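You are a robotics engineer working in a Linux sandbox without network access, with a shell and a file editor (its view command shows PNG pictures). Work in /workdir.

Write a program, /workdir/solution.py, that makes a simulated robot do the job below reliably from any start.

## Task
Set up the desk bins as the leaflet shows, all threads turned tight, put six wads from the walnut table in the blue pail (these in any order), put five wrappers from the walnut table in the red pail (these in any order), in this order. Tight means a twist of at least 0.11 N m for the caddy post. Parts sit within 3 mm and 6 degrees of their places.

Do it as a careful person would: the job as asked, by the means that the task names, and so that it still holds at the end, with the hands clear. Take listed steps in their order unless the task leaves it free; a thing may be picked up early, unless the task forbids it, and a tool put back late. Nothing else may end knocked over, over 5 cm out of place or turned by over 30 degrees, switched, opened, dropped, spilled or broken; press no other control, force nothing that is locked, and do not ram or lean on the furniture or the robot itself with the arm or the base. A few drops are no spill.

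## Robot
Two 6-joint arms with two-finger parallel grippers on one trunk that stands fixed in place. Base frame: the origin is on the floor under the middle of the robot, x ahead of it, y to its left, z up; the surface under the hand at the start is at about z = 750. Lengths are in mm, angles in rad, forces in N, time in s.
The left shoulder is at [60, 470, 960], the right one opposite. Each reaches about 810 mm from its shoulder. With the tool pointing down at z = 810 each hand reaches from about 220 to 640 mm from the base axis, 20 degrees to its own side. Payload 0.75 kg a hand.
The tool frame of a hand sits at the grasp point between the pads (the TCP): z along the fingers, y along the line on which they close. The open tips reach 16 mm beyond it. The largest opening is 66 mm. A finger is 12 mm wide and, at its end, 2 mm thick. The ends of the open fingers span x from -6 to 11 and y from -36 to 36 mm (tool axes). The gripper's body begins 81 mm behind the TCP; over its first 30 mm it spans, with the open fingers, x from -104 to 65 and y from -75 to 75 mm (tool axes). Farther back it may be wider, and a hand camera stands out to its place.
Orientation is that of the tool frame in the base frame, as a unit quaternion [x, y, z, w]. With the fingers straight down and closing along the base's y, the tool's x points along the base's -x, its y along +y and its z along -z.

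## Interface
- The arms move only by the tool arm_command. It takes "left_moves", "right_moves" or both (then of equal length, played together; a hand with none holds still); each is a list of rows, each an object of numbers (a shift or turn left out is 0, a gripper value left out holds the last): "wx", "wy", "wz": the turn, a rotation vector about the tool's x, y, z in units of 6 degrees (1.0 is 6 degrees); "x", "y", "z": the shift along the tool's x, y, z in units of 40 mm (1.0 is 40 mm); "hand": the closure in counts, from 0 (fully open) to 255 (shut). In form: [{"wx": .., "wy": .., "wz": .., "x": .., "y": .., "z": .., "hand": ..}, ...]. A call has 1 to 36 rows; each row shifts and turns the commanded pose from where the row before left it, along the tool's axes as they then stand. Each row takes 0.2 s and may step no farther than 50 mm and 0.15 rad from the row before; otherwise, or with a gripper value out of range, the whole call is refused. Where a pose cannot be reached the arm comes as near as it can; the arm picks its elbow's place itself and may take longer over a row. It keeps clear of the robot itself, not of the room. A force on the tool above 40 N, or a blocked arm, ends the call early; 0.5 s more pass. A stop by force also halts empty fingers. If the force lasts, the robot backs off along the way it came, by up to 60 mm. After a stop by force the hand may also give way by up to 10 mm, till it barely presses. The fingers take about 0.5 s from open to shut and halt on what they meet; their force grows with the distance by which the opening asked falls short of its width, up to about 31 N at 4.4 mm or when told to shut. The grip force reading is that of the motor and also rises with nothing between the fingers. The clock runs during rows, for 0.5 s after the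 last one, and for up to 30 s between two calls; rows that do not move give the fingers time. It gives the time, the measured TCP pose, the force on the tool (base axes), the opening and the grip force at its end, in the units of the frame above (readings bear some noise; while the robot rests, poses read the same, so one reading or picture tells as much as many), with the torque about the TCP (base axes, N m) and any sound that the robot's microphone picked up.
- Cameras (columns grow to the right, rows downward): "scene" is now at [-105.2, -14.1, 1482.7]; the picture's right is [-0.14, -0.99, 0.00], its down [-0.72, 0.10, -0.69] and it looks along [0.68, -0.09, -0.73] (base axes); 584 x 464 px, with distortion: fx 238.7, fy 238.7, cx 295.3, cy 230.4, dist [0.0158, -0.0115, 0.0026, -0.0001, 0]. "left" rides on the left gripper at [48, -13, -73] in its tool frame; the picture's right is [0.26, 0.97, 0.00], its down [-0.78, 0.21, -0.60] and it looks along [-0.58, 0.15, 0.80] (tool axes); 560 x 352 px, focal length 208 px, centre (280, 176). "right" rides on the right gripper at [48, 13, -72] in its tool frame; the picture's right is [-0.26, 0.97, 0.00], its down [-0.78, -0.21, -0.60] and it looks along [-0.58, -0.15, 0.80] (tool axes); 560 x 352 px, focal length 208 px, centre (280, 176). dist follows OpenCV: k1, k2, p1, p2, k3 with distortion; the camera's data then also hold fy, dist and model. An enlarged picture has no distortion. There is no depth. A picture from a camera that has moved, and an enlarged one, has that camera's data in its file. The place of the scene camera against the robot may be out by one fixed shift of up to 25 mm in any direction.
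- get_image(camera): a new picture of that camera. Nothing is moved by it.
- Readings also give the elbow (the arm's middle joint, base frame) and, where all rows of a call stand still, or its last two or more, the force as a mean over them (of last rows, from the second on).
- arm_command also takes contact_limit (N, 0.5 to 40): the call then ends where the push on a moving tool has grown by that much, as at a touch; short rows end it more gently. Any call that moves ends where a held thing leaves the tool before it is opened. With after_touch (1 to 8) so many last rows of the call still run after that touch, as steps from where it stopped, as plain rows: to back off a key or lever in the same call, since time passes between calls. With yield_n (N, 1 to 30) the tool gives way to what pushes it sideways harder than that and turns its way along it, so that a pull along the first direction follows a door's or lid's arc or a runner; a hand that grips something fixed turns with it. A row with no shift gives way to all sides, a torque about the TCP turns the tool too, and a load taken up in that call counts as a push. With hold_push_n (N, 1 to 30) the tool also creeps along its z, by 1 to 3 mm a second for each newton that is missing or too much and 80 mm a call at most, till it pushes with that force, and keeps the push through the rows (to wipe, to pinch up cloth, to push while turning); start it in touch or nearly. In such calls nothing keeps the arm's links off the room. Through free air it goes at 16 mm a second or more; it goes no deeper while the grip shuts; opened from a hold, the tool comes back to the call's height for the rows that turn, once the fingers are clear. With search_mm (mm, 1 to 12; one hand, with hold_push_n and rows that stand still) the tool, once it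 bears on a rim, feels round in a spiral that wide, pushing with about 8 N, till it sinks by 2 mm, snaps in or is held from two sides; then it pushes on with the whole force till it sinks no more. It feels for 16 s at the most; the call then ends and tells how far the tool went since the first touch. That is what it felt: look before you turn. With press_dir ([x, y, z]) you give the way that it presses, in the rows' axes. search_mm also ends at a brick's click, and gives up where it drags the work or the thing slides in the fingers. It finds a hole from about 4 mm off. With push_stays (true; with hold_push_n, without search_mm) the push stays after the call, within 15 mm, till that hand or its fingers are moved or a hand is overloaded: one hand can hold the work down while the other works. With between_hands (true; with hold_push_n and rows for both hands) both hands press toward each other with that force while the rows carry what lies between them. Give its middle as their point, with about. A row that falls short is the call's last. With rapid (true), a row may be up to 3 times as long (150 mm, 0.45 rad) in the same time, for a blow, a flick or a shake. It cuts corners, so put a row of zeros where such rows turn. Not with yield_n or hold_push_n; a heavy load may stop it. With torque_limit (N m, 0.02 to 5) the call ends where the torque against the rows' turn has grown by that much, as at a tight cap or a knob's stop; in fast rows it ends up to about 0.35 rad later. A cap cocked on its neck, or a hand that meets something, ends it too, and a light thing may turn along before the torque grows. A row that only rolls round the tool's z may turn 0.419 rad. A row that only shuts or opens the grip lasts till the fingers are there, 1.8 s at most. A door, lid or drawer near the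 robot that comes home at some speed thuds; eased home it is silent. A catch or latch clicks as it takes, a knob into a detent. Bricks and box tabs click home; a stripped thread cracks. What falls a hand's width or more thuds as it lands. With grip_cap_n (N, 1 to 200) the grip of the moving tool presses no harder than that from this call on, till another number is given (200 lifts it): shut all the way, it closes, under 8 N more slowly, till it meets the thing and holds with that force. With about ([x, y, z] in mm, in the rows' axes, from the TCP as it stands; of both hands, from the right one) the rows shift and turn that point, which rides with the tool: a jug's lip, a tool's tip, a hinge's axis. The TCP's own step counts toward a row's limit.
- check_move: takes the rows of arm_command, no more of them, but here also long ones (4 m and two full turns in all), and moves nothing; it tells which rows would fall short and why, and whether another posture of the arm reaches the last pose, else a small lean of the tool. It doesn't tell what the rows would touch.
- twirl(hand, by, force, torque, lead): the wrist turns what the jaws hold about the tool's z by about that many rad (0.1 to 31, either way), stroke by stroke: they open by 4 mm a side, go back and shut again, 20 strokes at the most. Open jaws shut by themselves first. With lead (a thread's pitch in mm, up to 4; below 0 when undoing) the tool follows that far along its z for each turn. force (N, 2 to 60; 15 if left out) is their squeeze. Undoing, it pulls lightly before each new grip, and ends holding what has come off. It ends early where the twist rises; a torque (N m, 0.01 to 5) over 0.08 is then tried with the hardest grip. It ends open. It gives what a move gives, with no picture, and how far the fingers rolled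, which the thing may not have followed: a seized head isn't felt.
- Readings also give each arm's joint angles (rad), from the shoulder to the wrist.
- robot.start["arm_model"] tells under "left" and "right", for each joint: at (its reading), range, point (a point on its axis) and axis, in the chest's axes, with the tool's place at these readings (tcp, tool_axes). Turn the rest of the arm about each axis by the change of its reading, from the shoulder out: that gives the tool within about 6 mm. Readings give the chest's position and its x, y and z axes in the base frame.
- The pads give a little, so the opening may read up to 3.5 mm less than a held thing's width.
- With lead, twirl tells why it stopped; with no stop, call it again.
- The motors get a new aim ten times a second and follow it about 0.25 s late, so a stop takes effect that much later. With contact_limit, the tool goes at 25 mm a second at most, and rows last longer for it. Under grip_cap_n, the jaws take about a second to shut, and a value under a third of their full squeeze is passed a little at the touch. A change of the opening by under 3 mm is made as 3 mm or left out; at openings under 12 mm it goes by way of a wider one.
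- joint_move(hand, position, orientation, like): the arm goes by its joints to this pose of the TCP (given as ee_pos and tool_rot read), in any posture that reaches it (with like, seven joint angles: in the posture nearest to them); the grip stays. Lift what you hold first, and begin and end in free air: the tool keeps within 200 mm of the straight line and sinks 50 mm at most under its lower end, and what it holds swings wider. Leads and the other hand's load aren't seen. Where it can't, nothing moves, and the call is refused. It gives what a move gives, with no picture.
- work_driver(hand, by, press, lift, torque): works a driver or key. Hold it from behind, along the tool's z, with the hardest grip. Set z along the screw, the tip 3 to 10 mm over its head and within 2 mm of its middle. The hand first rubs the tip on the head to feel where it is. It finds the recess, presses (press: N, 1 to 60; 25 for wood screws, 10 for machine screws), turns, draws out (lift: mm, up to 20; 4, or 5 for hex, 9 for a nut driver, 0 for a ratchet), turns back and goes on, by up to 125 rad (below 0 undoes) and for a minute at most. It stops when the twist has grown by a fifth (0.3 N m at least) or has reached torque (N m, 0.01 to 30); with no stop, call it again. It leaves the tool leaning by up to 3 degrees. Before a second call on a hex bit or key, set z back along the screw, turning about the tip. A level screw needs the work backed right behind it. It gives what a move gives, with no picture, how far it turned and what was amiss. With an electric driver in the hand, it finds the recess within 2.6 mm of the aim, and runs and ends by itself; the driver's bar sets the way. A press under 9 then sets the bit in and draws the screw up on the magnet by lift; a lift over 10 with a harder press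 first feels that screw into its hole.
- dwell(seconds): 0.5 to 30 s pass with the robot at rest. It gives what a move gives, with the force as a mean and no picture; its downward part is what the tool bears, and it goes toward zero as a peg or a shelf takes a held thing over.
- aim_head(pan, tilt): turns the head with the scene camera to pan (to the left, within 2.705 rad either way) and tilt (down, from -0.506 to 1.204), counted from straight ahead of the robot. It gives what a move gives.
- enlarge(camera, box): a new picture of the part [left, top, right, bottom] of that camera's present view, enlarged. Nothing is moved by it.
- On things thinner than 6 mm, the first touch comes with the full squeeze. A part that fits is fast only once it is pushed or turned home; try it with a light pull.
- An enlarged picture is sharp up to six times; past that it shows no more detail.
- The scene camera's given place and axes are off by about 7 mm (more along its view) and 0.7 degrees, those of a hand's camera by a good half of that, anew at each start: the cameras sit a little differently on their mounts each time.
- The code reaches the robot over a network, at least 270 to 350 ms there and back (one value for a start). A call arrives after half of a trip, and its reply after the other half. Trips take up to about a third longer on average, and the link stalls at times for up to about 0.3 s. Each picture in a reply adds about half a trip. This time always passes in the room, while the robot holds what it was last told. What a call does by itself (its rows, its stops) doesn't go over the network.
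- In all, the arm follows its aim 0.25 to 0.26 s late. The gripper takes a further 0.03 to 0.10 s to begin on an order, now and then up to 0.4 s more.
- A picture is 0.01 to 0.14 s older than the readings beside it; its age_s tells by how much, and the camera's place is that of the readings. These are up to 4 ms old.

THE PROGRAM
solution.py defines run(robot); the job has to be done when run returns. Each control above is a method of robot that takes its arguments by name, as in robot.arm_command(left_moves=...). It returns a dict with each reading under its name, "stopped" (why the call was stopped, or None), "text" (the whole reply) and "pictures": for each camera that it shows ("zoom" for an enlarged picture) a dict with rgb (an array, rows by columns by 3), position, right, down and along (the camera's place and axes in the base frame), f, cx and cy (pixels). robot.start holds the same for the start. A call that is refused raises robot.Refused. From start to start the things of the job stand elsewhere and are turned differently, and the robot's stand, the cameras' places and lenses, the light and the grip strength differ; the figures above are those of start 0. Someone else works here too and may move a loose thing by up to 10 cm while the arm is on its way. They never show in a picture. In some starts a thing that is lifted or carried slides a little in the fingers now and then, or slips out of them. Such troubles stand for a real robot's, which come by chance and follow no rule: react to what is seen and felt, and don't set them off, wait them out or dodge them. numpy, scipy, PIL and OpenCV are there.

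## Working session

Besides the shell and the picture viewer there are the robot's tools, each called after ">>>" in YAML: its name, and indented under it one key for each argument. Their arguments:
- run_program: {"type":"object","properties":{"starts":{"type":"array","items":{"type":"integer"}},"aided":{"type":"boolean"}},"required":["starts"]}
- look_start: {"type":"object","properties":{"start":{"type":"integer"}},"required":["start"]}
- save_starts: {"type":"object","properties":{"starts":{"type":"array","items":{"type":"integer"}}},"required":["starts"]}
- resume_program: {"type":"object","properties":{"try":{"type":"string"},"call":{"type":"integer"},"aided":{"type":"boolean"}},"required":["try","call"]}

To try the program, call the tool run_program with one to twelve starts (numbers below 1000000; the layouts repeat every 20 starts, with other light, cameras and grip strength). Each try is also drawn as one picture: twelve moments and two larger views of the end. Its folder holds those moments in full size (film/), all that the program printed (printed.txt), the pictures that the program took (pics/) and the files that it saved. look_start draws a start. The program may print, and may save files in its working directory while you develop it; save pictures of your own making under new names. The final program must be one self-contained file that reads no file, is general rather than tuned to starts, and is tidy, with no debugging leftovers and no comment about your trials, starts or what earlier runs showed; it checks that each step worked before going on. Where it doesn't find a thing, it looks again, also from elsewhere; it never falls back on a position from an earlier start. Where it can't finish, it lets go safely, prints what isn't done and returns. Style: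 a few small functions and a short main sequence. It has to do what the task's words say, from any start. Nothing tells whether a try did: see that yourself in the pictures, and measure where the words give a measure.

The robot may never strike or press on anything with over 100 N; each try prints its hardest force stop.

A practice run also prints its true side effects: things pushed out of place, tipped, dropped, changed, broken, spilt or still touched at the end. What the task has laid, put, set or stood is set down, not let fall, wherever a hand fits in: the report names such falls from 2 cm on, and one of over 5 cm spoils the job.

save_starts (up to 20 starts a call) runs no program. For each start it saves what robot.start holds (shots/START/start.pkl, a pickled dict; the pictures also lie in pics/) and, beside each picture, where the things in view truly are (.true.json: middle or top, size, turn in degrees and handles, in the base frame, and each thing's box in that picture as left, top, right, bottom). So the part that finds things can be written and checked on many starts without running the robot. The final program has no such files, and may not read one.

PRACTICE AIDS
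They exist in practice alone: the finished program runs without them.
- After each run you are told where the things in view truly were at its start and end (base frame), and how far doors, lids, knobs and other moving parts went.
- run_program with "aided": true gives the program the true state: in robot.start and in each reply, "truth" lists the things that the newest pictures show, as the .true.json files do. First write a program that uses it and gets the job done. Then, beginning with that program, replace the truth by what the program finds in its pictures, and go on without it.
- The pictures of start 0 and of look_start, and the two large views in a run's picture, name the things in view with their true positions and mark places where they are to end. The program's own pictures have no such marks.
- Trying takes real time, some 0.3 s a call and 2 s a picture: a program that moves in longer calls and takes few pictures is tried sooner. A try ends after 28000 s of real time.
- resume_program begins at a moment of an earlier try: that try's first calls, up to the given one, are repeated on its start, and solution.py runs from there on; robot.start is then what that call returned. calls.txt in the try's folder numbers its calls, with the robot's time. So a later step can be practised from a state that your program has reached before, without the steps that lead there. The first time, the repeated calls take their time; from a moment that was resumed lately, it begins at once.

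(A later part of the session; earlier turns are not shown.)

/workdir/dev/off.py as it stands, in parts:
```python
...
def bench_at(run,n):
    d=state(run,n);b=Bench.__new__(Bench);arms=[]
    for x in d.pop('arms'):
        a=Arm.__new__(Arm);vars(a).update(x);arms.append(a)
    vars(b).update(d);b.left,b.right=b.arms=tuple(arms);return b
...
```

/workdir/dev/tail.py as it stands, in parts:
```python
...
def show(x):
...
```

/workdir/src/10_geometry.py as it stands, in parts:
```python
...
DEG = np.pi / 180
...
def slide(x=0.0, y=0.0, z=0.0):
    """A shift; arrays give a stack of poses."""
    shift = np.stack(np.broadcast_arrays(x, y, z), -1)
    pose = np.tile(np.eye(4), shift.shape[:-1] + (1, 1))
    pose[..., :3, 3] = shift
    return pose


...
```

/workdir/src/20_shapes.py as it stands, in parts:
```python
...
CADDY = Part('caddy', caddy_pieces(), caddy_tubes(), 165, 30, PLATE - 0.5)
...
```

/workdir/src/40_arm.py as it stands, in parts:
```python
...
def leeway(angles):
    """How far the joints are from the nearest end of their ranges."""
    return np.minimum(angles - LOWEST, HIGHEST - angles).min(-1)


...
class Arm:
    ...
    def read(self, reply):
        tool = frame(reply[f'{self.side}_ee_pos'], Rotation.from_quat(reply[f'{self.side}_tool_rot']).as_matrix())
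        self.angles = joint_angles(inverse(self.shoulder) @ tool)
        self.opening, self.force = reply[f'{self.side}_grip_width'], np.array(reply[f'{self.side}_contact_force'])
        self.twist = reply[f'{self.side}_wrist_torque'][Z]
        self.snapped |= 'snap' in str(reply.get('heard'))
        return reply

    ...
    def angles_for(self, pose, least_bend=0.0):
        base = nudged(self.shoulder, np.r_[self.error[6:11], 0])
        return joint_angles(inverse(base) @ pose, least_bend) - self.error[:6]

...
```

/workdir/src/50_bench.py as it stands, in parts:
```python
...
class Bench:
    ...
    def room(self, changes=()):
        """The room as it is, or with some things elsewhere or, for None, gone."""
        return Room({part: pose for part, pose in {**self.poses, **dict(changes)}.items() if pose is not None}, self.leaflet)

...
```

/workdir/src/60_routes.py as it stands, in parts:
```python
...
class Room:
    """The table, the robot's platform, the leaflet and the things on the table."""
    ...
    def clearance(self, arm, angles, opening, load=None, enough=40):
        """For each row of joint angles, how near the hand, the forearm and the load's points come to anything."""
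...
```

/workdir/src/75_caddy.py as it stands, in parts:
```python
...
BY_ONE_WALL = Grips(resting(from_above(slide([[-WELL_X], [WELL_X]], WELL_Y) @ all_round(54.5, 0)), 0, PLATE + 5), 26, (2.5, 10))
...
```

```bash
cd /workdir && cat src/80_steps* src/85_litter*
```

```text
# ---------------------------------------------------------------- the leaflet's steps

SEARCH = np.array([(0, 0), (-1.3, 0), (1.3, 0), (0, -1.5), (0, 1.5), (0, 0)])
STROKE, TIP = 2.85, 8 * DEG
PAIL_IN_WELL = replace(GRIPS['pail'].upright(), widths=(0.3, 16))
TIGHT, AMPLY_TIGHT = 0.16, 0.24  # N m; both leave room for the error of the reading


def seat(bench, part):
    return bench.poses[CADDY] @ SEATS[part]


def any_way_round(place):
    return place @ spin(Z, ALL_ROUND[::2])


def height_above(arm, place):
    """How far the highest point of the load's foot is above its place."""
    off = change_between(place, arm.pose @ arm.load_pose)
    return off[Z] + arm.load.radius * np.hypot(*off[3:5])


def see_past_load(bench, arm, part):
    """A part's pose as both cameras show it past the loaded hand."""
    guess, shape = bench.poses[part], bench.shape(part)
    views = arm.look(apply(guess, shape.corners)), bench.look(apply(guess, shape.corners))
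    for view in views:
        view.hidden |= cv2.dilate(view.silhouette(arm.load, arm.pose @ arm.load_pose), disc(7))
    pose, share = fit([(view, shape) for view in views], guess, ON_TABLE)
    if share < 0.45:
        raise Trouble(f'the {part.name} is no longer where it was')
    return pose


def check_caddy(bench, arm):
    """Looks where the caddy is; gives how it has moved."""
    before = bench.poses[CADDY]
    bench.place_caddy(see_past_load(bench, arm, CADDY))
    return bench.poses[CADDY] @ inverse(before)


def clear_of_knob(bench, place):
    return slide(*0.15 * (place - seat(bench, POST))[:2, 3]) @ place


def lift_off(bench, arm, place, above):
    arm.go(holding(arm, place, above), 6)
    arm.go(holding(arm, clear_of_knob(bench, place), above + 10), 6)


def measure_up(bench, arm, place, above):
    """Brings the load over its place on the caddy and measures both; gives that place as it is now seen."""
    park(bench)
    travel(bench, arm, arm.angles_for(holding(arm, clear_of_knob(bench, place), above)))
    locate_load(bench, arm)
    place = check_caddy(bench, arm) @ place
    for pail, ring in RING_OF.items():
        if arm.load is ring:  # a pail has play in its well
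            place = slide(*(see_past_load(bench, arm, pail) - place)[:2, 3]) @ place
    return place


def push_down(arm, place, above, force):
    """Lowers the load to so far above its place and then bears on it."""
    arm.go(holding(arm, place, above), 4)
    arm.follow([arm.angles_for(holding(arm, place, above))], 5, push=force)


def is_down(bench, arm, place, height):
    """Looks whether the load is over its place and less than so far above it."""
    locate_load(bench, arm, hidden_foot(arm.load))
    return height_above(arm, place) < height and distance(arm.pose @ arm.load_pose, place) < 6


def put_in(bench, arm, place, mouth):
    """Brings the load past the mouth of its seat, which is so far above its place; it tries round about if it bears on the rim.

    Gives the place where it has gone in.
    """
    for shift in SEARCH:
        place = measure_up(bench, arm, place, mouth + 16)
        aim = slide(*shift + bench.vary(0.5, 2)) @ place
        arm.go(holding(arm, aim, mouth + 6))
        arm.settle(holding(arm, aim, mouth + 6))
        push_down(arm, aim, mouth - 5.5, 2)
        if is_down(bench, arm, aim, mouth - 1.5):
            return aim
        lift_off(bench, arm, aim, mouth + 6)
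    raise Trouble(f'the {arm.load.name} does not go into its place')


def hook_in(bench, arm, place, mouth):
    """Puts the load in with its near end first, as a tipped edge finds a slot; then draws it to the slot's end and levels it."""
    to_hand = unit(inverse(arm.load_pose)[:3, 3] * [1, 1, 0])
    tipped = nudged(slide(z=arm.load.radius * TIP), np.r_[0, 0, 0, TIP * np.cross([0, 0, 1], to_hand)])
    entry, drawn = slide(*-3.9 * to_hand) @ tipped, slide(*2.5 * to_hand)
    place = put_in(bench, arm, place @ entry, mouth) @ inverse(entry)
    arm.go(holding(arm, place @ drawn @ tipped, mouth - 6), 3)
    arm.go(holding(arm, place @ drawn, mouth - 6), 3)
    return place


def snap_home(arm, tool):
    """Bears down from this pose ever harder; tells whether a snap was heard."""
    for force in (12, 18, 24, 30, 35):
        if arm.snapped or arm.follow([arm.angles_for(tool)], 5, push=force):
            break
    arm.relax()
    return arm.snapped


def let_go(bench, arm):
    """Lets go of the load and looks whether it has stayed in its seat."""
    part = arm.load
    release(bench, arm, grips_of(part).opening)
    bench.mounted.add(part)
    park(bench)
    bench.survey()
    pose = match(bench.look(apply(seat(bench, part), part.corners)), bench.shape(part), seat(bench, part))
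    if pose is None or distance(pose, seat(bench, part)) > 6:
        bench.mounted.remove(part)
        raise Trouble(f'the {part.name} has not stayed in its seat')


def stand_in(bench, arm, places, mouth, enter=put_in):
    """Puts the load in its seat and lets go once it is seen to be down."""
    place = enter(bench, arm, best_place(bench, arm, places), mouth)
    push_down(arm, place, 1, 0)
    if not is_down(bench, arm, place, 9):
        lift_off(bench, arm, place, mouth + 8)
        raise Trouble(f'the {arm.load.name} does not go all the way down')
    let_go(bench, arm)


def shift_grip(arm):
    arm.grip(36)
    arm.roll(-STROKE, 0.4)
    if arm.grip(0) < GRIPS['post'].widths[0]:
        arm.load = None
        arm.back_out(66)
        raise Trouble('the fingers have lost the post')


def tighten(arm, friction):
    """Turns on in small steps while it bears down, so that the caddy stays; gives the highest twist that has lasted."""
    arm.go(slide(z=-1) @ arm.pose, 4, push=8)
    twists, lasting = [0, 0, 0], 0
    while len(twists) < 23 and lasting < AMPLY_TIGHT:
        arm.roll(arm.aim[5] + 0.04, 0.04)
        twists.append(arm.twist - friction)
        lasting = max(lasting, np.mean(twists[-4:]))
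    arm.relax()
    return lasting


def screw_tight(arm):
    """Turns the load clockwise, stroke by stroke, till the twist is well above that of the wrist's own friction."""
    friction = []
    for _ in range(20):
        if not arm.roll(STROKE, 0.3, torque_limit=0.06):
            friction.append(arm.twist)
        else:
            if arm.angles[5] > STROKE - 1.3:
                shift_grip(arm)
            if tighten(arm, max(np.median(friction or 0.08), 0)) > TIGHT:
                return
        if arm.angles[5] > STROKE - 0.5:
            shift_grip(arm)
    raise Trouble('the post does not come tight')


def arm_to_mount(bench, part):
    """The arm that holds the part, or is nearer to its seat, or to the part itself where that hardly differs."""
    return min(bench.arms, key=lambda arm: -1 if arm.load is part else distance(arm.shoulder, seat(bench, part))
               + 0.15 * distance(arm.shoulder, bench.poses.get(part, seat(bench, part))))


def mount_post(bench):
    arm, grips = bench.right, GRIPS['post'].upright()
    if POST not in bench.mounted:
        pick_for(bench, POST, grips, arm, any_way_round(seat(bench, POST)))
        places = seat(bench, POST) @ spin(Z, np.arange(0, 360, 5) * DEG)
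        place = put_in(bench, arm, places[abs(arm.angles_for(holding(arm, places))[:, 5] + STROKE - 0.2).argmin()], 19)
        push_down(arm, place, 6, 3)
        bench.mounted.add(POST)
    elif arm.load is not POST:
        choice = choose(bench, POST, grips, [arm])
        if not (choice and close_in(bench, arm, POST, grips, choice[1])):
            raise Trouble('the post cannot be taken again')
    screw_tight(arm)
    let_go(bench, arm)


def mount_knob(bench):
    arm, places = arm_to_mount(bench, KNOB), any_way_round(seat(bench, KNOB))
    pick_for(bench, KNOB, GRIPS['knob'], arm, places)
    arm.snapped = False
    place = put_in(bench, arm, best_place(bench, arm, places), 12)
    if not snap_home(arm, holding(arm, place)):
        lift_off(bench, arm, place, 15)
        raise Trouble('the knob does not snap home')
    let_go(bench, arm)


def sight_owl(bench, pail):
    """Measures a pail's pose with its yaw; an owl that does not show is taken to be on the far side."""
    view = bench.look(apply(bench.poses[pail], pail.corners))
    pose, share = fit([(view, bench.shape(pail))], bench.poses[pail], ON_TABLE)
    if share < 0.5:
        raise Trouble(f'the {pail.name} is no longer where it was')
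    owl = find_owl(view, pose)
    bench.poses[pail] = pose @ spin(Z, np.pi / 2 - yaw_of(pose)) if owl is None else owl
    return owl is not None


def mount_pail(bench, pail):
    arm, grips, places = arm_to_mount(bench, pail), GRIPS['pail'], any_way_round(seat(bench, pail))
    if pail in bench.poses and sight_owl(bench, pail) and choose(bench, pail, grips, [arm], places[:1]):
        places = places[:1]
    pick_for(bench, pail, grips, arm, places)
    stand_in(bench, arm, places, WELL_TOP - PLATE)


def face_front(bench, pail, slack):
    """Turns the pail in its well till its owl looks to the front."""
    for _ in range(8):
        park(bench)
        seen = sight_owl(bench, pail)
        turn = wrap(yaw_of(seat(bench, pail)) - yaw_of(bench.poses[pail])) if seen else 90 * DEG
        if abs(turn) < slack:
            return
        slack = 2.5 * DEG
        for share in (1, 0.5):
            if lead_to(bench, pail, PAIL_IN_WELL, bench.poses[pail] @ spin(Z, share * turn)):
                break
    raise Trouble(f"the {pail.name}'s owl does not come to the front")


def owls_to_front(bench, slack):
    for pail in (BLUE_PAIL, RED_PAIL):
        face_front(bench, pail, slack)


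def lay_ring(bench, ring):
    arm, places = arm_to_mount(bench, ring), any_way_round(seat(bench, ring))
    pick_for(bench, ring, GRIPS['ring'], arm, places)
    stand_in(bench, arm, places, 12)


def press_ring(bench, ring):
    """The open fingers go into the ring as a cone, so that they push it straight down."""
    arm = arm_to_mount(bench, ring)
    tools = seat(bench, ring) @ from_above(all_round(0, -3)[:12], np.zeros(1))
    angles = arm.angles_for(tools)
    gaps = bench.room(dict.fromkeys((ring, BLUE_PAIL, RED_PAIL))).clearance(arm, angles, 66, enough=15)
    tool = tools[np.argmax(gaps / 15 + np.minimum(leeway(angles), 0.3) - 0.05 * abs(angles[:, 5] - arm.angles[5]))]
    arm.grip(66)
    travel(bench, arm, arm.angles_for(tool @ slide(z=-45)))
    examine(bench, arm, ring)
    tool = bench.poses[ring] @ inverse(seat(bench, ring)) @ tool
    arm.snapped = False
    arm.go(tool, 6)
    snapped = snap_home(arm, tool)
    arm.grip(45)
    arm.go(tool @ slide(z=-50))
    if not snapped:
        raise Trouble(f'the {ring.name} does not snap home')


def mount_sign(bench, sign):
    """The right hand takes it from the rack; the left one puts the blue sign in, as only it has room there."""
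    arm, place = bench.left if sign is BLUE_SIGN else bench.right, seat(bench, sign)
    meeting = seat(bench, POST) @ slide(0, -70, 205)
    if arm.load is not sign:
        pick_for(bench, sign, GRIPS['sign'], bench.right, (meeting if arm is bench.left else place)[None])
    if arm.load is not sign:
        hand_over(bench, bench.right, arm, sign_grips(-1), meeting, place)
    stand_in(bench, arm, [place], SLOT_TOP - PLATE, hook_in)


# ---------------------------------------------------------------- the litter

DEPTHS = np.arange(-45, 46, 5)
LOOKOUTS = on_table(*np.transpose([(520, 0), (340, 290), (340, -290), (600, 280), (600, -280), (360, 540), (360, -540), (620, 540), (620, -540)]))


def way_into(bench, arm, pail, opening):
    """The tool's pose in the middle of the pail's mouth, and how deep it can go from there with this opening."""
    mouth = seat(bench, pail) @ slide(z=124)
    lean, roll = block(np.arange(0, 41, 8) * DEG, ALL_ROUND).T
    tools = slide(*mouth[:3, 3]) @ spin(Z, arm.bearing(mouth)) @ DOWN @ spin(Y, -lean) @ spin(Z, roll)
    angles = arm.angles_for(tools[:, None] @ slide(z=DEPTHS))
    gaps = bench.room().clearance(arm, angles, opening, load_points(arm), 8).reshape(len(tools), -1)
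    steps = ((leeway(angles) > 0.05) & (gaps > 6)).cumprod(1).sum(1)
    best = np.argmax(steps - 0.5 * abs(angles[:, 0, 5] - arm.angles[5]))
    if DEPTHS[steps[best] - 1] < -15 or not steps[best]:
        raise Trouble(f'the {arm.side} hand does not reach into the {pail.name}')
    return tools[best], DEPTHS[steps[best] - 1]


def put_in_pail(bench, arm, pail):
    """Lowers the load into the pail as far as the fingers have room, and lets go."""
    opening = min(arm.opening + 10, 66)
    mouth, depth = way_into(bench, arm, pail, opening)
    park(bench)
    travel(bench, arm, arm.angles_for(mouth @ slide(z=DEPTHS[0])))
    mouth = check_caddy(bench, arm) @ mouth
    arm.go(mouth @ slide(z=depth), 10)
    if arm.opening < grips_of(arm.load).widths[0]:
        raise Trouble(f'a {arm.load.name} has slipped out')
    arm.grip(opening)
    arm.load = None
    arm.go(mouth @ slide(z=-35))
    arm.grip(66)


def look_down_on(bench, place):
    """Seeks litter round a place with the nearer hand's camera."""
    arm = min(bench.arms, key=lambda arm: distance(arm.shoulder, place))
    angles = views_onto(bench, arm, place, 35 * DEG, (300, 380), 40)
    if len(angles):
        park(bench, but=arm)
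        travel(bench, arm, angles[distance(arm.true_frames(angles)[-1] @ arm.mount, place).argmin()])
        view, span = arm.look(apply(place, circle(170, 0))), np.array([-190, 190])
        bench.note_litter(TableMap(view, place[0, 3] + span, place[1, 3] + span, bench.kit(), whole_table=True))


def easiest_piece(bench, name, arms):
    """The nearest piece of this kind that the first of the arms can take, or else the second; with the arm and the grip."""
    for arm in arms:
        for piece in sorted(bench.litter(name), key=lambda piece: distance(bench.poses[piece], arm.shoulder)):
            choice = choose(bench, piece, GRIPS[name], [arm])
            if choice:
                return piece, *choice[:2]
    return None


def take_litter(bench, name, arms):
    """Takes a piece of this kind; where none is known, it looks again, and then with the hands' cameras."""
    if not bench.litter(name):
        park(bench)
        bench.survey()
    for lookout in (*LOOKOUTS, None):
        choice = easiest_piece(bench, name, arms)
        if choice:
            piece, arm, grip = choice
            return take(bench, arm, piece, GRIPS[name], grip)
        if lookout is not None:
            look_down_on(bench, lookout)
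    raise Trouble(f'no further {name} is to be had')


def bin_piece(bench, name, pail):
    arms = bench.arms if pail is BLUE_PAIL else bench.arms[::-1]
    for _ in range(4):
        for arm in arms:
            if arm.load:
                return put_in_pail(bench, arm, pail)
        take_litter(bench, name, arms)
    raise Trouble(f'the {name} could not be taken')


def bin_strays(bench, name, pail):
    """Looks the table over for pieces of this kind that have not stayed in the pail."""
    for _ in range(4):
        if not (bench.left.load or bench.right.load):
            park(bench)
            bench.survey()
            if not easiest_piece(bench, name, bench.arms):
                return
        bin_piece(bench, name, pail)
    raise Trouble(f'a {name} is still on the table')
```

```bash
cd /workdir && for f in dev/build.py dev/ed.py dev/whole.py dev/tail.py dev/rs.sh dev/tr.sh dev/pic.py dev/off.py dev/ov.py; do echo "=== $f"; cat $f; done
```

```text
=== dev/build.py
#!/usr/bin/env python3
# build.py [experiment.py [runs/NNN_startS/stateK.pkl]]
import sys,glob,base64,zlib,re
s=''.join(open(f).read() for f in sorted(glob.glob('/workdir/src/*.py')))
if len(sys.argv)>1:
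    r='None'
    if len(sys.argv)>2:
        r=repr((int(re.findall(r'state(\d+)',sys.argv[2])[0]),base64.b64encode(zlib.compress(open(sys.argv[2],'rb').read())).decode()))
    s+=open('/workdir/dev/tail.py').read()+f'RESUME={r}\n'+open(sys.argv[1]).read()
open('/workdir/solution.py','w').write(s.rstrip()+'\n');compile(s,'s','exec')
=== dev/ed.py
def sub(f,a,b,n=1):
    import glob
    p,=glob.glob('/workdir/src/'+f+'*');s=open(p).read();assert s.count(a)>=1,(f,a);assert n!=1 or s.count(a)==1,('many',f,a);open(p,'w').write(s.replace(a,b))
=== dev/whole.py
def run(robot):
  try:
    b=begin(robot);steps(b,FIRST);park(b);b.look(apply(b.poses[CADDY],b.shape(CADDY).corners));say('DONE')
  except SystemExit: pass
FIRST=0
=== dev/tail.py


# ================================================================ development hooks
import pickle, base64, zlib, time, traceback, functools
np.set_printoptions(suppress=True, linewidth=200, precision=1)
NAMES={'bin caddy':CADDY,'blue pail':BLUE_PAIL,'red pail':RED_PAIL,'caddy post':POST,'carrying knob':KNOB,'yellow pail ring':YELLOW_RING,'green pail ring':GREEN_RING,'blue sign':BLUE_SIGN,'red sign':RED_SIGN,'rack':RACK}
LOGF=open('trace.txt','w')
class Spy:
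    def __init__(s,robot,n=0): s.r=robot;s.start=robot.start;s.Refused=robot.Refused;s.n=n;s.last=robot.start;s.truth=None
    def __getattr__(s,name):
        f=getattr(s.r,name)
        def call(**k):
            s.n+=1
            r=f(**k);s.last=r
            if r.get('truth') and r.get('pictures'): s.truth=r['truth']
            if name not in('enlarge','get_image','check_move'):
                side=k.get('hand') or ('left' if 'left_moves' in k else 'right');rows=k.get(side+'_moves',[])
                o={a:b for a,b in k.items() if a not in('left_moves','right_moves','hand','position','orientation')}
                extra=[l for l in r['text'].split('\n') if not l.startswith(('stops so far','left joints','right joints','left_','right_','time_s','chest','head','truth'))]
                log(f"   {name[:5]} {side[0]} n={len(rows)} {o or ''} p={np.array(r[side+'_ee_pos'])} F={np.array(r[side+'_contact_force'])} w={r[side+'_grip_width']} T={r[side+'_wrist_torque'][2]} t={r['time_s']}",*[e[:260] for e in extra])
            return r
        return call
SPY=None
def log(*a): print(f'[{SPY.n}]',*a,file=LOGF,flush=True)
def say(*a): log('##',*a);print(f'[{SPY.n}]',*a)
def show(x):
    if isinstance(x,Part): return x.name
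    if isinstance(x,Arm): return x.side
    if isinstance(x,np.ndarray) and x.shape==(4,4): return f"<{x[:3,3]} y{yaw_of(x)/DEG:.1f} t{min(tilt_of(x),np.pi-tilt_of(x))/DEG:.1f}>"
    if isinstance(x,np.ndarray): return str(x) if x.size<8 else f'a{x.shape}'
    if isinstance(x,(tuple,list)): return '('+','.join(show(y) for y in x[:4])+')'
    if isinstance(x,(float,np.floating)): return f'{x:.2f}'
    if isinstance(x,(int,str,bool,np.bool_)) or x is None: return str(x)
    return '.'
def traced(f,enter=False):
    @functools.wraps(f)
    def g(*a,**k):
        if enter: log('>',f.__name__,*[show(x) for x in a if not isinstance(x,Bench)])
        t=time.process_time()
        try: r=f(*a,**k)
        except Trouble as e:
            log('!',f.__name__,e);raise
        if not enter or r is not None: log('=',f.__name__,*[show(x) for x in a if not isinstance(x,Bench)],'->',show(r),f'{time.process_time()-t:.1f}s')
        return r
    return g
_fit=fit
DUMP=[p.name for p in (*LOOSE,CADDY)]
def fit(sights,guess,*a,**k):
    pose,share=_fit(sights,guess,*a,**k)
    if isinstance(sights[0][1],Part):
        if sights[0][0].rgb.shape[1]<900:
            log('  fit',sights[0][1].name,show(pose),'d',change_between(guess,pose)/[1,1,1,DEG,DEG,DEG],f'share {share:.2f}')
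            if DUMP and sights[0][1].name in DUMP: pickle.dump(([(v.pose,v.f,v.centre,cv2.imencode('.png',v.hidden)[1]) for v,_ in sights],guess,a,k),open(f'fit{SPY.n:04d}.pkl','wb'))
            for j,(v,part) in enumerate(sights):
                im=(255*(np.clip(v.rgb[:,:,::-1],0,255)/255.)**.7).astype(np.uint8);im[v.hidden>0]//=2
                for c,P,n in outline(v,part,pose):
                    for u in v.project(apply(pose,P)):
                        if np.all(abs(u)<3000): cv2.circle(im,tuple(int(round(q*16)) for q in u),9,(255,255,255),-1,cv2.LINE_AA,4)
                cv2.imwrite(f'fit{SPY.n:04d}_{j}.jpg',im)
    return pose,share
_settle=Arm.settle
def settle(self,pose,*a,**k):
    n=SPY.n;d0=change_between(pose,self.pose)/[1,1,1,DEG,DEG,DEG];r=_settle(self,pose,*a,**k)
    log('  settle',d0,'->',change_between(pose,self.pose)/[1,1,1,DEG,DEG,DEG],SPY.n-n);t=self.trim.copy();_weigh(self);log('  trim',np.round(t[1:3]/DEG,2).tolist(),'obs',np.round(self.trim[1:3]/DEG,2).tolist());self.trim=t;return r
Arm.settle=settle
_weigh=Arm.weigh
def weigh(self):
    t=self.trim.copy();_weigh(self);log('  weigh',np.round(t[1:3]/DEG,2).tolist(),'->',np.round(self.trim[1:3]/DEG,2).tolist())
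Arm.weigh=weigh
_isdown=is_down
def is_down(b,arm,place,h):
    r=_isdown(b,arm,place,h);log('  is_down',arm.load.name,r,f'{height_above(arm,place):.1f}<{h:.1f}',change_between(place,arm.pose@arm.load_pose)/[1,1,1,DEG,DEG,DEG],'w',arm.opening);return r
class Pk(pickle.Pickler):
    def persistent_id(s,o):
        if isinstance(o,Part): return next((('n',k) for k,v in NAMES.items() if v is o),('s',o.name,id(o)))
        if isinstance(o,Spy): return ('r',)
class Up(pickle.Unpickler):
    made={}
    def persistent_load(s,i):
        return NAMES[i[1]] if i[0]=='n' else SPY if i[0]=='r' else s.made.setdefault(i,scrap(i[1]))
def checkpoint(b,tag):
    v=lambda w:dict(f=w.f,cx=w.centre[0]+.5,cy=w.centre[1]+.5,shape=w.rgb.shape,pose=w.pose)
    d={k:x for k,x in vars(b).items() if k not in('left','right','arms','wide','map')}
    d['wide']=v(b.wide);d['arms']=[dict(vars(a),wide=v(a.wide)) for a in b.arms]
    with open(f'state{SPY.n}.pkl','wb') as f: Pk(f).dump(d)
    log('checkpoint',tag,SPY.n)
def restore(blob):
    import io
    d=Up(io.BytesIO(zlib.decompress(base64.b64decode(blob)))).load()
    v=lambda w:View(dict(w,rgb=np.zeros(w['shape'],np.uint8)),w['pose'])
    b=Bench.__new__(Bench);arms=[]
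    for x in d.pop('arms'):
        a=Arm.__new__(Arm);a.snapped=False;vars(a).update(x);a.wide=v(a.wide);a.read(SPY.start);arms.append(a)
    vars(b).update(d);b.wide=v(b.wide);b.left,b.right=b.arms=tuple(arms);b.map=None
    if not any(a.load for a in arms) and all(abs(a.home-a.angles).max()<.06 for a in arms): b.survey()
    return b
def begin(robot):
    global SPY
    SPY=Spy(robot,RESUME[0] if RESUME else 0)
    for n in TRACE:
        if n in globals(): globals()[n]=traced(globals()[n],True)
    return restore(RESUME[1]) if RESUME else Bench(SPY)
TRACE='hook_in lead_to sight_owl put_in screw_tight tighten put_aside calibrate close_in set_down release shift_to pick_for fetch_caddy clear_lane drag_once hand_over examine snap_home put_in_pail way_into take_litter recover look_down_on'.split()

def steps(b,first,last=99):
    for name,f,*a in STEPS[first:last]:
        log('STEP',name);guarded(b,attempt,f,*a);checkpoint(b,name)
_attempt=attempt
def attempt(b,f,*a):
    @functools.wraps(f)
    def g(b,*a):
        try: return f(b,*a)
        except (Trouble,SPY.Refused) as e:
            say('trouble',f.__name__,*map(show,a),':',e);checkpoint(b,'trouble');raise
    return _attempt(b,g,*a)
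_recover=recover
def recover(b):
    try: return _recover(b)
    except Trouble as e:
        say('trouble in recover:',e);raise
def guarded(b,f,*a):
    try: return f(b,*a)
    except Exception as e:
        say('FAILED',f.__name__,repr(e) if isinstance(e,Trouble) else traceback.format_exc()[-900:]);checkpoint(b,'failed');raise SystemExit
=== dev/rs.sh
#!/bin/bash
# rs.sh RUN STATE FIRST [LAST]
sed "s/^FIRST=0/FIRST=$3/; s/steps(b,FIRST)/steps(b,FIRST,${4:-99})/" dev/whole.py > /tmp/x.py; python3 dev/build.py /tmp/x.py runs/$1/state$2.pkl
=== dev/tr.sh
#!/bin/bash
# tr.sh RUN FROM TO [brief]
awk -F'[][]' -v a=$2 -v b=$3 '$2>=a && $2<=b' /workdir/runs/$1/trace.txt | grep -v "> examine\|= close_in\|= shift_to\|> release\|\]    joint" | if [ -n "$4" ]; then grep -v "settle" | awk '!/arm_c/ || /stopped|out of|sound|click/'; else cat; fi | sed 's/ \+/ /g; s/; the commanded pose.*//' | cut -c1-${W:-210}
=== dev/pic.py
#!/usr/bin/env python3
# pic.py RUN:CALL ... [cols]  -> /tmp/m.png of the enlarged pictures (or fit overlays with f prefix) of these calls
import sys,glob,cv2,numpy as np,os
ims=[];cols=3;W=int(os.environ.get('W',480))
for a in sys.argv[1:]:
    if ':' not in a: cols=int(a);continue
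    run,cs=a.split(':')
    for c in cs.split(','):
        if c[0]=='f':
            L=[cv2.imread(f) for f in sorted(glob.glob(f'/workdir/runs/{run}/fit{int(c[1:]):04d}_*.jpg'))]
        else:
            calls=[int(l.split()[0]) for l in open(f'/workdir/runs/{run}/calls.txt') if 'enlarge' in l]
            P=sorted(glob.glob(f'/workdir/runs/{run}/pics/*_zoom.png'),key=lambda f:int(os.path.basename(f).split('_')[0]))
            calls=calls[len(calls)-len(P):]
            L=[(255*(cv2.imread(P[calls.index(int(c))])/255.)**.75).astype(np.uint8)]
        for im in L:
            im=cv2.resize(im,(W,int(W*im.shape[0]/im.shape[1])),interpolation=cv2.INTER_AREA);cv2.putText(im,c,(4,16),0,.55,(0,255,0),2);ims.append(im)
h=max(i.shape[0] for i in ims);cols=min(cols,len(ims));M=np.zeros((-(-len(ims)//cols)*h,cols*W,3),np.uint8)
for k,i in enumerate(ims): M[k//cols*h:k//cols*h+i.shape[0],k%cols*W:k%cols*W+W]=i
if os.path.exists('/tmp/m.png'): os.remove('/tmp/m.png')
cv2.imwrite('/tmp/m.png',M)
=== dev/off.py
exec(open('/workdir/dev/mksight.py').read().split("if __name__")[0])
np.set_printoptions(precision=2)
def state(run,n): return Up(open(f'runs/{run}/state{n}.pkl','rb')).load()
def refit_inputs(run,n,P=None):
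    V,guess,a,k=pickle.load(open(f'runs/{run}/fit{n:04d}.pkl','rb'));P=P or pics(run);views=[]
    for pose,f,c,h in V:
        j=max((q for q in P if q<=n and abs(P[q]['f']-f)<1e-6 and abs(P[q]['cx']-.5-c[0])<1e-6));v=View(P[j],pose);v.hidden=cv2.imdecode(h,0);views.append(v)
    return views,guess,a,k
def bench_at(run,n):
    d=state(run,n);b=Bench.__new__(Bench);arms=[]
    for x in d.pop('arms'):
        a=Arm.__new__(Arm);vars(a).update(x);arms.append(a)
    vars(b).update(d);b.left,b.right=b.arms=tuple(arms);return b
def hand_view(arm,pic,opening=66):
    arm.opening=opening;arm.angles=joint_angles(inverse(arm.shoulder)@camera_pose(pic)@inverse(arm.given_mount))
    return arm.hide(View(pic,arm.pose@nudged(arm.mount,arm.error[11:])))
def overview_at(run,n,b,P=None):
    P=P or pics(run);return View(stitch([P[n],P[n+1],P[n+2]]),b.wide['pose'])
=== dev/ov.py
# overlay helpers
def overlay(v,part,pose,w=420):
    im=(255*(np.clip(v.rgb[:,:,::-1],0,255)/255.)**.7).astype(np.uint8);im[v.hidden>0]=im[v.hidden>0]*.7
    for c,Q,nn in outline(v,part,pose):
        px=v.project(apply(pose,Q));span=float(np.clip(1.2*np.median(v.scale(apply(pose,Q))),2,40))
        t,found,free=find_edges(v,c,px,nn,span);miss=abs(((t-px)*nn).sum(1))
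        for u,f,fr,m,s in zip(px,found,free,miss,v.scale(apply(pose,Q))):
            col=(255,255,255) if not fr else (0,255,0) if f and m<max(1.2,.7*s) else (0,255,255) if f else (0,0,255)
            if np.all(abs(u)<3000): cv2.circle(im,tuple(int(round(q*16)) for q in u),20,col,-1,cv2.LINE_AA,4)
    im=cv2.resize(im,(w,int(w*im.shape[0]/im.shape[1])),interpolation=cv2.INTER_AREA)
    out=np.zeros((int(w*.8),w,3),np.uint8);out[:im.shape[0]]=im[:out.shape[0]];return out
def sheet(ims,cols):
    while len(ims)%cols: ims.append(0*ims[0])
    if os.path.exists('/tmp/m.png'): os.remove('/tmp/m.png')
    cv2.imwrite('/tmp/m.png',np.vstack([np.hstack(ims[i:i+cols]) for i in range(0,len(ims),cols)]))
def first_guess(run,n):
    # the guess of the first fit at call n: the last multi-start's guess is swivelled, so undo that
    pass
```

```bash
cd /workdir && cat dev/mksight.py | head -40; cat runs/058_start50/printed.txt | head -30; dev/tr.sh 058_start50 100 170 b | head -70
```

```text
exec(open('/workdir/dev/lib.py').read())
import json,os
exec(open('/workdir/dev/tail.py').read().replace("open('trace.txt','w')","open('/dev/null','w')"));fit=_fit
def pics(run):
    calls=[int(l.split()[0]) for l in open(f'runs/{run}/calls.txt') if 'enlarge' in l]
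    P=sorted(glob.glob(f'runs/{run}/pics/*_zoom.png'),key=lambda f:int(os.path.basename(f).split('_')[0]))
    out={}
    for c,f in zip(calls[len(calls)-len(P):],P):
        j=json.load(open(f[:-4]+'.json'));j['rgb']=cv2.imread(f)[:,:,::-1].copy();out[c]=j
    return out
if __name__=='__main__':
  D=[]
  for run,st in (('023_start0',198),('023_start4',322),('023_start2',50),('015_start0',49),('013_start4',None),('012_start7',None)):
    fs=glob.glob(f'runs/{run}/state*.pkl')
    if not fs: continue
    d=Up(open(f'runs/{run}/state{st}.pkl' if st else fs[0],'rb')).load();P=pics(run)
    for x in d['arms']:
        x.pop('wide');x.pop('robot');L=[]
        for ang,seen,true in x['sightings']:
            cam=x['shoulder']@joint_frames(ang)[-1]@x['given_mount']
            c=min(P,key=lambda c:np.linalg.norm(np.array(P[c]['position'])-cam[:3,3]));L.append((c,P[c]))
        D.append((run,x,L))
  pickle.dump(D,open('dev/sight023.pkl','wb'));print([(r,x['side'],len(L)) for r,x,L in D])
[157] trouble fetch_caddy : the caddy is no longer where it was
[165] trouble fetch_caddy : there is no way to draw the caddy nearer
[170] trouble fetch_caddy : there is no way to draw the caddy nearer
[175] trouble fetch_caddy : there is no way to draw the caddy nearer
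[180] trouble fetch_caddy : there is no way to draw the caddy nearer
[185] trouble fetch_caddy : there is no way to draw the caddy nearer
[190] trouble fetch_caddy : there is no way to draw the caddy nearer
[195] trouble fetch_caddy : there is no way to draw the caddy nearer
[200] trouble fetch_caddy : there is no way to draw the caddy nearer
[205] trouble fetch_caddy : there is no way to draw the caddy nearer
[210] trouble fetch_caddy : there is no way to draw the caddy nearer
[215] trouble fetch_caddy : there is no way to draw the caddy nearer
[215] FAILED attempt Trouble(Trouble('there is no way to draw the caddy nearer'))
[100] > set_down right <[ 457. -382. 750.] y130.5 t0.0>
[102] arm_c r n=5 {'contact_limit': 8} p=[ 560.4 -373.8 794.3] F=[-0.3 0.1 2.6] w=38.1 T=0.02 t=190.4 stopped in row 5 (right hand): the force on the tool changed by as much as was asked
[102] weigh [0.03, 0.14] -> [-0.27, 0.0]
[105] > shift_to wrapper a(30, 2) .
[105] > shift_to wad a(135, 2) .
[105] > close_in left wad . <[ 0. 0. 19.6] y0.0 t10.0>
[109] = examine left wad -> True 0.0s
[110] trim [0.0, 0.0] obs [0.94, -0.74]
[114] weigh [0.0, 0.0] -> [0.27, -1.04]
[117] > set_down left <[436. 332. 750.] y-97.9 t0.0>
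[119] weigh [0.27, -1.04] -> [0.37, 0.06]
[122] > shift_to wrapper a(30, 2) .
[122] > shift_to wad a(120, 2) .
[122] > close_in left wad . <[ 0. 0. 19.9] y-15.0 t40.0>
[124] = examine left wad -> True 0.0s
[127] trim [0.13, -0.18] obs [0.08, -0.1]
[131] weigh [0.13, -0.18] -> [0.19, -0.37]
[134] > set_down left <[352. 458. 750.] y104.8 t0.0>
[136] weigh [0.19, -0.37] -> [0.59, -0.08]
[139] > shift_to wrapper a(30, 2) .
[139] > shift_to wrapper a(118, 2) .
[139] > close_in left wrapper . <[ 0. 0. 19.6] y0.0 t10.0>
[141] = examine left wrapper -> True 0.0s
[142] trim [0.59, -0.08] obs [0.73, -0.21]
[143] arm_c l n=4 {'contact_limit': 10} p=[380.3 158.3 767.9] F=[-0.4 0.8 4.9] w=65.2 T=-0.14 t=276.8 stopped in row 4 (left hand): the force on the tool changed by as much as was asked
[147] weigh [0.59, -0.08] -> [0.58, 0.04]
[150] > set_down left <[478. 248. 750.] y148.2 t0.0>
[152] weigh [0.58, 0.04] -> [1.03, -0.62]
[155] > drag_once
[155] > lead_to caddy . <[338. -60. 750.] y-90.0 t0.0>
[155] = lead_to caddy . <[338. -60. 750.] y-90.0 t0.0> -> False 0.0s
[155] > lead_to caddy . <[424.4 -47.9 750. ] y-84.6 t0.0>
[155] = lead_to caddy . <[424.4 -47.9 750. ] y-84.6 t0.0> -> False 0.0s
[155] > lead_to caddy . <[424.4 -19.1 750. ] y-84.6 t0.0>
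[155] = lead_to caddy . <[424.4 -19.1 750. ] y-84.6 t0.0> -> False 0.0s
[155] > lead_to caddy . <[484.4 -47.9 750. ] y-84.6 t0.0>
[155] = lead_to caddy . <[484.4 -47.9 750. ] y-84.6 t0.0> -> False 0.0s
[155] > lead_to caddy . <[484.4 -19.1 750. ] y-84.6 t0.0>
[155] = lead_to caddy . <[484.4 -19.1 750. ] y-84.6 t0.0> -> False 0.0s
[155] > lead_to caddy . <[424.4 -47.9 750. ] y-84.6 t0.0>
[155] > close_in left caddy . <[-32.8 -13.3 30.9] y-120.0 t30.0>
[157] fit caddy <[557.6 -46.6 750. ] y-85.7 t0.0> d [ 3.2 1.3 0. 0. -0. -1.1] share 0.09
[157] fit caddy <[607. -79.6 750. ] y-82.0 t0.0> d [-1.6 1.4 -0. -0. 0. 2.6] share 0.24
[157] ! examine the caddy is no longer where it was
[157] ! close_in the caddy is no longer where it was
[157] ! lead_to the caddy is no longer where it was
[157] ! drag_once the caddy is no longer where it was
[157] ## trouble fetch_caddy : the caddy is no longer where it was
[157] checkpoint trouble 157
[157] > recover
[163] fit caddy <[563.1 -43.7 750. ] y-84.0 t0.0> d [ 8.7 4.2 -0. -0. -0. 0.6] share 0.07
[164] fit caddy <[621.5 -52.9 750. ] y-82.3 t0.0> d [-0.1 0.3 -0. 0. 0. -0. ] share 0.92
[165] fit blue sign <[ 332.8 -403. 758. ] y-75.7 t0.0> d [-0.2 0. -0. 0. 0. -0.1] share 0.89
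[165] > clear_lane
[165] > drag_once
[165] > lead_to caddy . <[338. -60. 750.] y-90.0 t0.0>
[165] = lead_to caddy . <[338. -60. 750.] y-90.0 t0.0> -> False 0.0s
[165] > lead_to caddy . <[491.5 -52.9 750. ] y-82.3 t0.0>
[165] = lead_to caddy . <[491.5 -52.9 750. ] y-82.3 t0.0> -> False 0.0s
[165] > lead_to caddy . <[491.5 -21.2 750. ] y-82.3 t0.0>
[165] = lead_to caddy . <[491.5 -21.2 750. ] y-82.3 t0.0> -> False 0.0s
[165] > lead_to caddy . <[551.5 -52.9 750. ] y-82.3 t0.0>
[165] = lead_to caddy . <[551.5 -52.9 750. ] y-82.3 t0.0> -> False 0.0s
[165] > lead_to caddy . <[551.5 -21.2 750. ] y-82.3 t0.0>
[165] = lead_to caddy . <[551.5 -21.2 750. ] y-82.3 t0.0> -> False 0.0s
[165] > lead_to caddy . <[491.5 -52.9 750. ] y-82.3 t0.0>
[165] = lead_to caddy . <[491.5 -52.9 750. ] y-82.3 t0.0> -> False 0.1s
[165] > lead_to caddy . <[491.5 -21.2 750. ] y-82.3 t0.0>
[165] = lead_to caddy . <[491.5 -21.2 750. ] y-82.3 t0.0> -> False 0.1s
[165] > lead_to caddy . <[551.5 -52.9 750. ] y-82.3 t0.0>
```

```bash
cd /workdir && cat dev/lib.py; cat > /tmp/a.py <<'E'
exec(open('dev/off.py').read())
b=bench_at('058_start50',165)
for p,q in b.poses.items(): print(p.name,show(q))
print(b.leaflet)
c=b.poses[CADDY]
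for arm in b.arms:
    g=BY_ONE_WALL
    ang=arm.angles_for(c@g.poses[:,None]@slide(z=[0,-25,-65]))
    free=leeway(ang).min(1)*(np.ptp(ang,axis=1).max(1)<1)
    rows=np.flatnonzero(free>0.02);print(arm.side,len(rows))
    if len(rows):
        gaps=b.room().clearance(arm,ang[rows],g.opening,enough=12).reshape(-1,3).min(1)
        gaps2=Room({CADDY:c},b.leaflet).clearance(arm,ang[rows],g.opening,enough=12).reshape(-1,3).min(1)
        for k in np.argsort(-gaps2)[:8]: print(show(g.poses[rows[k]]),gaps[k],gaps2[k],free[rows[k]])
E
python3 /tmp/a.py; W=700 dev/pic.py 058_start50:161,164 2
```

```text
import glob,pickle,sys,time
exec(''.join(open(f).read() for f in sorted(glob.glob('/workdir/src/*.py'))))
np.set_printoptions(suppress=True,linewidth=200,precision=2)
def given(p): return frame(p['position'],np.stack([p['right'],p['down'],p['along']],1))
def overlay(view,items,sc=1.0,g=0.75,raw=None):
    im=cv2.resize((255*(np.clip(view.rgb[:,:,::-1],0,255)/255.)**g).astype(np.uint8),None,fx=sc,fy=sc,interpolation=cv2.INTER_CUBIC)
    for part,pose in items:
        for c,P,n in outline(view,part,pose):
            for u in view.project(apply(pose,P)):
                if np.all(abs(u)<3000): cv2.circle(im,tuple(int(round(k*16)) for k in((u+.5)*sc-.5)),11,(255,255,255) if c!='grey' else (0,255,0),-1,cv2.LINE_AA,4)
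    return im
def grid(ims,cols,out='/tmp/m.png'):
    h=max(i.shape[0] for i in ims);w=max(i.shape[1] for i in ims);M=np.zeros((-(-len(ims)//cols)*h,cols*w,3),np.uint8)
    for k,i in enumerate(ims): M[k//cols*h:k//cols*h+i.shape[0],k%cols*w:k%cols*w+i.shape[1]]=i
    cv2.imwrite(out,M)
NAMES={'bin caddy':CADDY,'blue pail':BLUE_PAIL,'red pail':RED_PAIL,'caddy post':POST,'carrying knob':KNOB,'yellow pail ring':YELLOW_RING,'green pail ring':GREEN_RING,'blue sign':BLUE_SIGN,'red sign':RED_SIGN}
def truepose(t):
    p=NAMES[t['name']];c=t['centre'];return on_table(c[0],c[1],(t['yaw']+0)*DEG,8 if p in(POST,BLUE_SIGN,RED_SIGN) else 0)
caddy <[621.49 -52.9  750.  ] y-82.3 t0.0>
rack <[ 332.93 -403.07  750.  ] y-75.6 t0.0>
blue pail <[609.23 220.58 750.  ] y-0.0 t0.0>
red pail <[ 642.32 -320.87  750.  ] y-0.0 t0.0>
yellow ring <[680.22 431.71 750.  ] y-0.0 t0.0>
green ring <[ 574.28 -478.82  750.  ] y0.0 t0.0>
knob <[284.98 405.96 750.  ] y0.0 t0.0>
red sign <[ 299.03 -411.76  758.  ] y-75.6 t0.0>
blue sign <[ 332.81 -403.05  758.  ] y-75.7 t0.0>
post <[ 367.25 -394.61  758.  ] y-0.0 t0.0>
wad <[313.49 323.69 750.  ] y-176.1 t0.0>
wad <[318.01 249.09 750.  ] y170.3 t0.0>
wad <[352.35 458.38 750.  ] y51.0 t0.0>
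wrapper <[ 357.53 -281.04  750.  ] y95.2 t0.0>
wad <[371.11 369.35 750.  ] y-157.2 t0.0>
wrapper <[394.   264.44 750.  ] y115.1 t0.0>
wrapper <[ 445.55 -284.75  750.  ] y179.3 t0.0>
wad <[442.13 329.54 750.  ] y-137.5 t0.0>
wrapper <[474.05 239.87 750.  ] y153.5 t0.0>
wad <[471.86 162.79 750.  ] y-154.4 t0.0>
wrapper <[ 536.05 -373.8   750.  ] y119.2 t0.0>
[[ 930.     0. ]
 [ 878.5  212. ]
 [ 875.5  212. ]
 [ 841.   207.5]
 [ 796.   201.5]
 [ 784.   198.5]
 [ 716.5  180.5]
 [ 713.5  179. ]
 [ 710.5  171.5]
 [ 706.    99.5]
 [ 727.  -217. ]
 [ 728.5 -232. ]
 [ 730.  -235. ]
 [ 739.  -244. ]
 [ 743.5 -247. ]
 [ 814.  -260.5]
 [ 856.  -268. ]
 [ 874.  -269.5]
 [ 878.5 -269.5]]
left 16
<[-127.2    41.25   30.4 ] y-120.0 t40.0> -5.0790224 5.0 0.036241779342599534
<[-127.2    41.25   27.51] y60.0 t40.0> -5.1317606 5.0 0.03036415899089584
<[-132.64   28.11   27.51] y75.0 t40.0> -2.6707618 5.0 0.03471321285309714
<[-132.64   28.11   30.4 ] y-105.0 t40.0> -2.5402305 5.0 0.04058294966845866
<[-132.64   28.11   29.41] y-105.0 t50.0> -2.1743438 4.3457384 0.09155732103526293
<[-132.64   28.11   25.97] y75.0 t50.0> -2.6709678 2.3294067 0.08393263395775086
<[-52.75 -33.2   30.4 ] y-150.0 t40.0> -0.27514648 -0.27514648 0.03832831876491283
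<[-52.75 -33.2   27.51] y30.0 t40.0> -0.90008545 -0.90008545 0.03245461305149688
right 0
```

View /tmp/m.png

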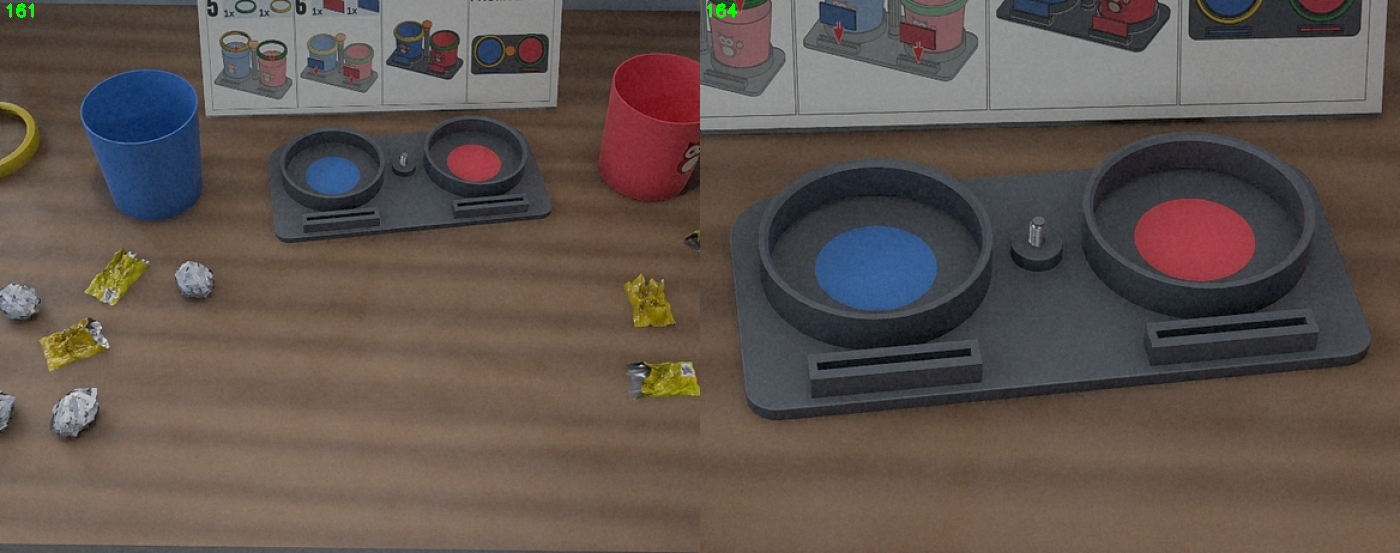

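```bash
cd /workdir && cat > /tmp/a.py <<'E'
exec(open('dev/off.py').read())
b=bench_at('058_start50',165)
c=b.poses[CADDY]
for arm in b.arms:
    print(arm.error[:6]/DEG,arm.error[6:9],arm.error[9:11]/DEG)
    g=BY_ONE_WALL
    ang=arm.angles_for(c@g.poses[:,None]@slide(z=[0,-25,-65]))
    free=leeway(ang).min(1)
    for k in np.argsort(-free)[:8]: print(show(g.poses[k]),show(c@g.poses[k]),free[k],ang[k,0],ang[k,2])
import json
for s in range(20):
    fs=glob.glob(f'shots/{s}/pics/*scene*.true.json')+glob.glob(f'shots/{s}/*scene*.true.json')
    if fs:
        t=json.load(open(fs[0]));t=t if isinstance(t,list) else t.get('things',t)
        print(s,[(x['centre'],x.get('yaw')) for x in t if x['name']=='bin caddy'])
E
python3 /tmp/a.py
```

```text
[-0.11  0.05  0.26 -1.09 -0.8  -0.7 ] [-12.18  -8.84   2.45] [0.   0.07]
<[-132.64   28.11   29.41] y-105.0 t50.0> <[631.59  82.31 779.41] y172.7 t50.0> 0.09155732103526293 [-0.69  1.3   0.74  1.    0.53 -1.28] [-0.74  1.06  1.07  1.15  0.53 -1.5 ]
<[-65.89 -38.64  29.41] y-165.0 t50.0> <[574.38   7.23 779.41] y112.7 t50.0> 0.08925139569473162 [-0.59  1.3   0.73 -0.96  0.55  1.32] [-0.54  1.07  1.06 -1.11  0.54  1.53]
<[-132.64   28.11   27.93] y-105.0 t60.0> <[631.59  82.31 777.93] y172.7 t60.0> 0.08853669014808552 [-0.71  1.3   0.85  1.55  0.51 -1.83] [-0.77  1.09  1.18  1.72  0.57 -2.07]
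<[-65.89 -38.64  27.93] y-165.0 t60.0> <[574.38   7.23 777.93] y112.7 t60.0> 0.08587216998794722 [-0.57  1.3   0.84 -1.5   0.53  1.85] [-0.5   1.09  1.18 -1.65  0.58  2.08]
<[-132.64   28.11   25.97] y75.0 t50.0> <[631.59  82.31 775.97] y-7.3 t50.0> 0.08393263395775086 [-0.69  1.31  0.73  1.    0.53  1.85] [-0.74  1.07  1.07  1.16  0.52  1.63]
<[-65.89 -38.64  25.97] y15.0 t50.0> <[574.38   7.23 775.97] y-67.3 t50.0> 0.08162392532242246 [-0.59  1.31  0.73 -0.97  0.55 -1.81] [-0.53  1.07  1.06 -1.12  0.54 -1.6 ]
<[-132.64   28.11   24.03] y75.0 t60.0> <[631.59  82.31 774.03] y-7.3 t60.0> 0.07914438760597253 [-0.71  1.31  0.84  1.56  0.51  1.3 ] [-0.77  1.09  1.18  1.73  0.57  1.06]
<[-65.89 -38.64  24.03] y15.0 t60.0> <[574.38   7.23 774.03] y-67.3 t60.0> 0.07647604565556487 [-0.57  1.31  0.84 -1.5   0.53 -1.28] [-0.5   1.1   1.17 -1.66  0.59 -1.05]
[-2.33  0.3  -0.36  0.8  -1.65 -1.03] [-105.26   13.63    4.29] [-0.29  0.03]
<[134.5   14.    27.93] y-90.0 t60.0> <[ 653.37 -184.32  777.93] y-172.3 t60.0> -0.08870021223394331 [ 0.48  1.48  0.47 -1.04  0.34  1.19] [ 0.51  1.17  1.   -1.76  0.32  1.95]
<[ 32.8  -13.25  27.93] y-60.0 t60.0> <[612.75 -87.18 777.93] y-142.3 t60.0> -0.0948758163677883 [ 0.51  1.48  0.46  0.81  0.25 -0.89] [ 0.49  1.17  1.01  1.94  0.23 -2.05]
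<[134.5   14.    24.03] y90.0 t60.0> <[ 653.37 -184.32  774.03] y7.7 t60.0> -0.09939392939007319 [ 0.48  1.49  0.47 -1.05  0.34 -1.95] [ 0.51  1.18  1.   -1.78  0.32 -1.17]
<[ 32.8  -13.25  24.03] y120.0 t60.0> <[612.75 -87.18 774.03] y37.7 t60.0> -0.10567392923427166 [0.51 1.5  0.45 0.82 0.25 2.25] [0.49 1.18 1.   1.97 0.23 1.07]
<[ 41.46 -24.54  27.93] y-45.0 t60.0> <[602.73 -97.28 777.93] y-127.3 t60.0> -0.11440707658183036 [ 0.43  1.5   0.42  1.12  0.54 -1.34] [ 0.38  1.2   0.94  1.5   0.53 -1.8 ]
<[ 41.46 -24.54  24.03] y135.0 t60.0> <[602.73 -97.28 774.03] y52.7 t60.0> -0.12557248661921938 [0.43 1.52 0.41 1.12 0.54 1.8 ] [0.38 1.21 0.93 1.51 0.53 1.33]
<[132.64  -0.11  27.93] y-105.0 t60.0> <[ 639.14 -184.37  777.93] y172.7 t60.0> -0.15226790641320798 [ 0.56  1.54  0.34 -1.12  0.65  1.4 ] [ 0.62  1.23  0.87 -1.41  0.64  1.79]
<[132.64  -0.11  24.03] y75.0 t60.0> <[ 639.14 -184.37  774.03] y-7.3 t60.0> -0.16447957605925745 [ 0.56  1.55  0.33 -1.12  0.65 -1.74] [ 0.62  1.24  0.87 -1.42  0.64 -1.34]
0 [([580.0, -99.0, 765.0], -88.0)]
1 [([630.0, -91.0, 765.0], -87.0)]
2 [([536.0, -160.0, 765.0], -90.0)]
3 [([616.0, 103.0, 765.0], -85.0)]
4 [([576.0, -62.0, 765.0], 78.0)]
5 [([514.0, 153.0, 765.0], -85.0)]
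6 [([537.0, -57.0, 765.0], -89.0)]
7 [([610.0, -118.0, 765.0], -90.0)]
8 [([543.0, 66.0, 765.0], -92.0)]
9 [([536.0, -60.0, 765.0], -90.0)]
10 [([569.0, -34.0, 765.0], -84.0)]
11 [([597.0, -102.0, 765.0], -102.0)]
12 [([548.0, 138.0, 765.0], -86.0)]
13 [([532.0, -54.0, 765.0], -92.0)]
14 [([573.0, 38.0, 765.0], -92.0)]
15 [([541.0, 157.0, 765.0], -91.0)]
16 [([578.0, -4.0, 765.0], -92.0)]
17 [([499.0, 137.0, 765.0], -75.0)]
18 [([560.0, -64.0, 765.0], -92.0)]
19 [([549.0, -165.0, 765.0], -93.0)]
```

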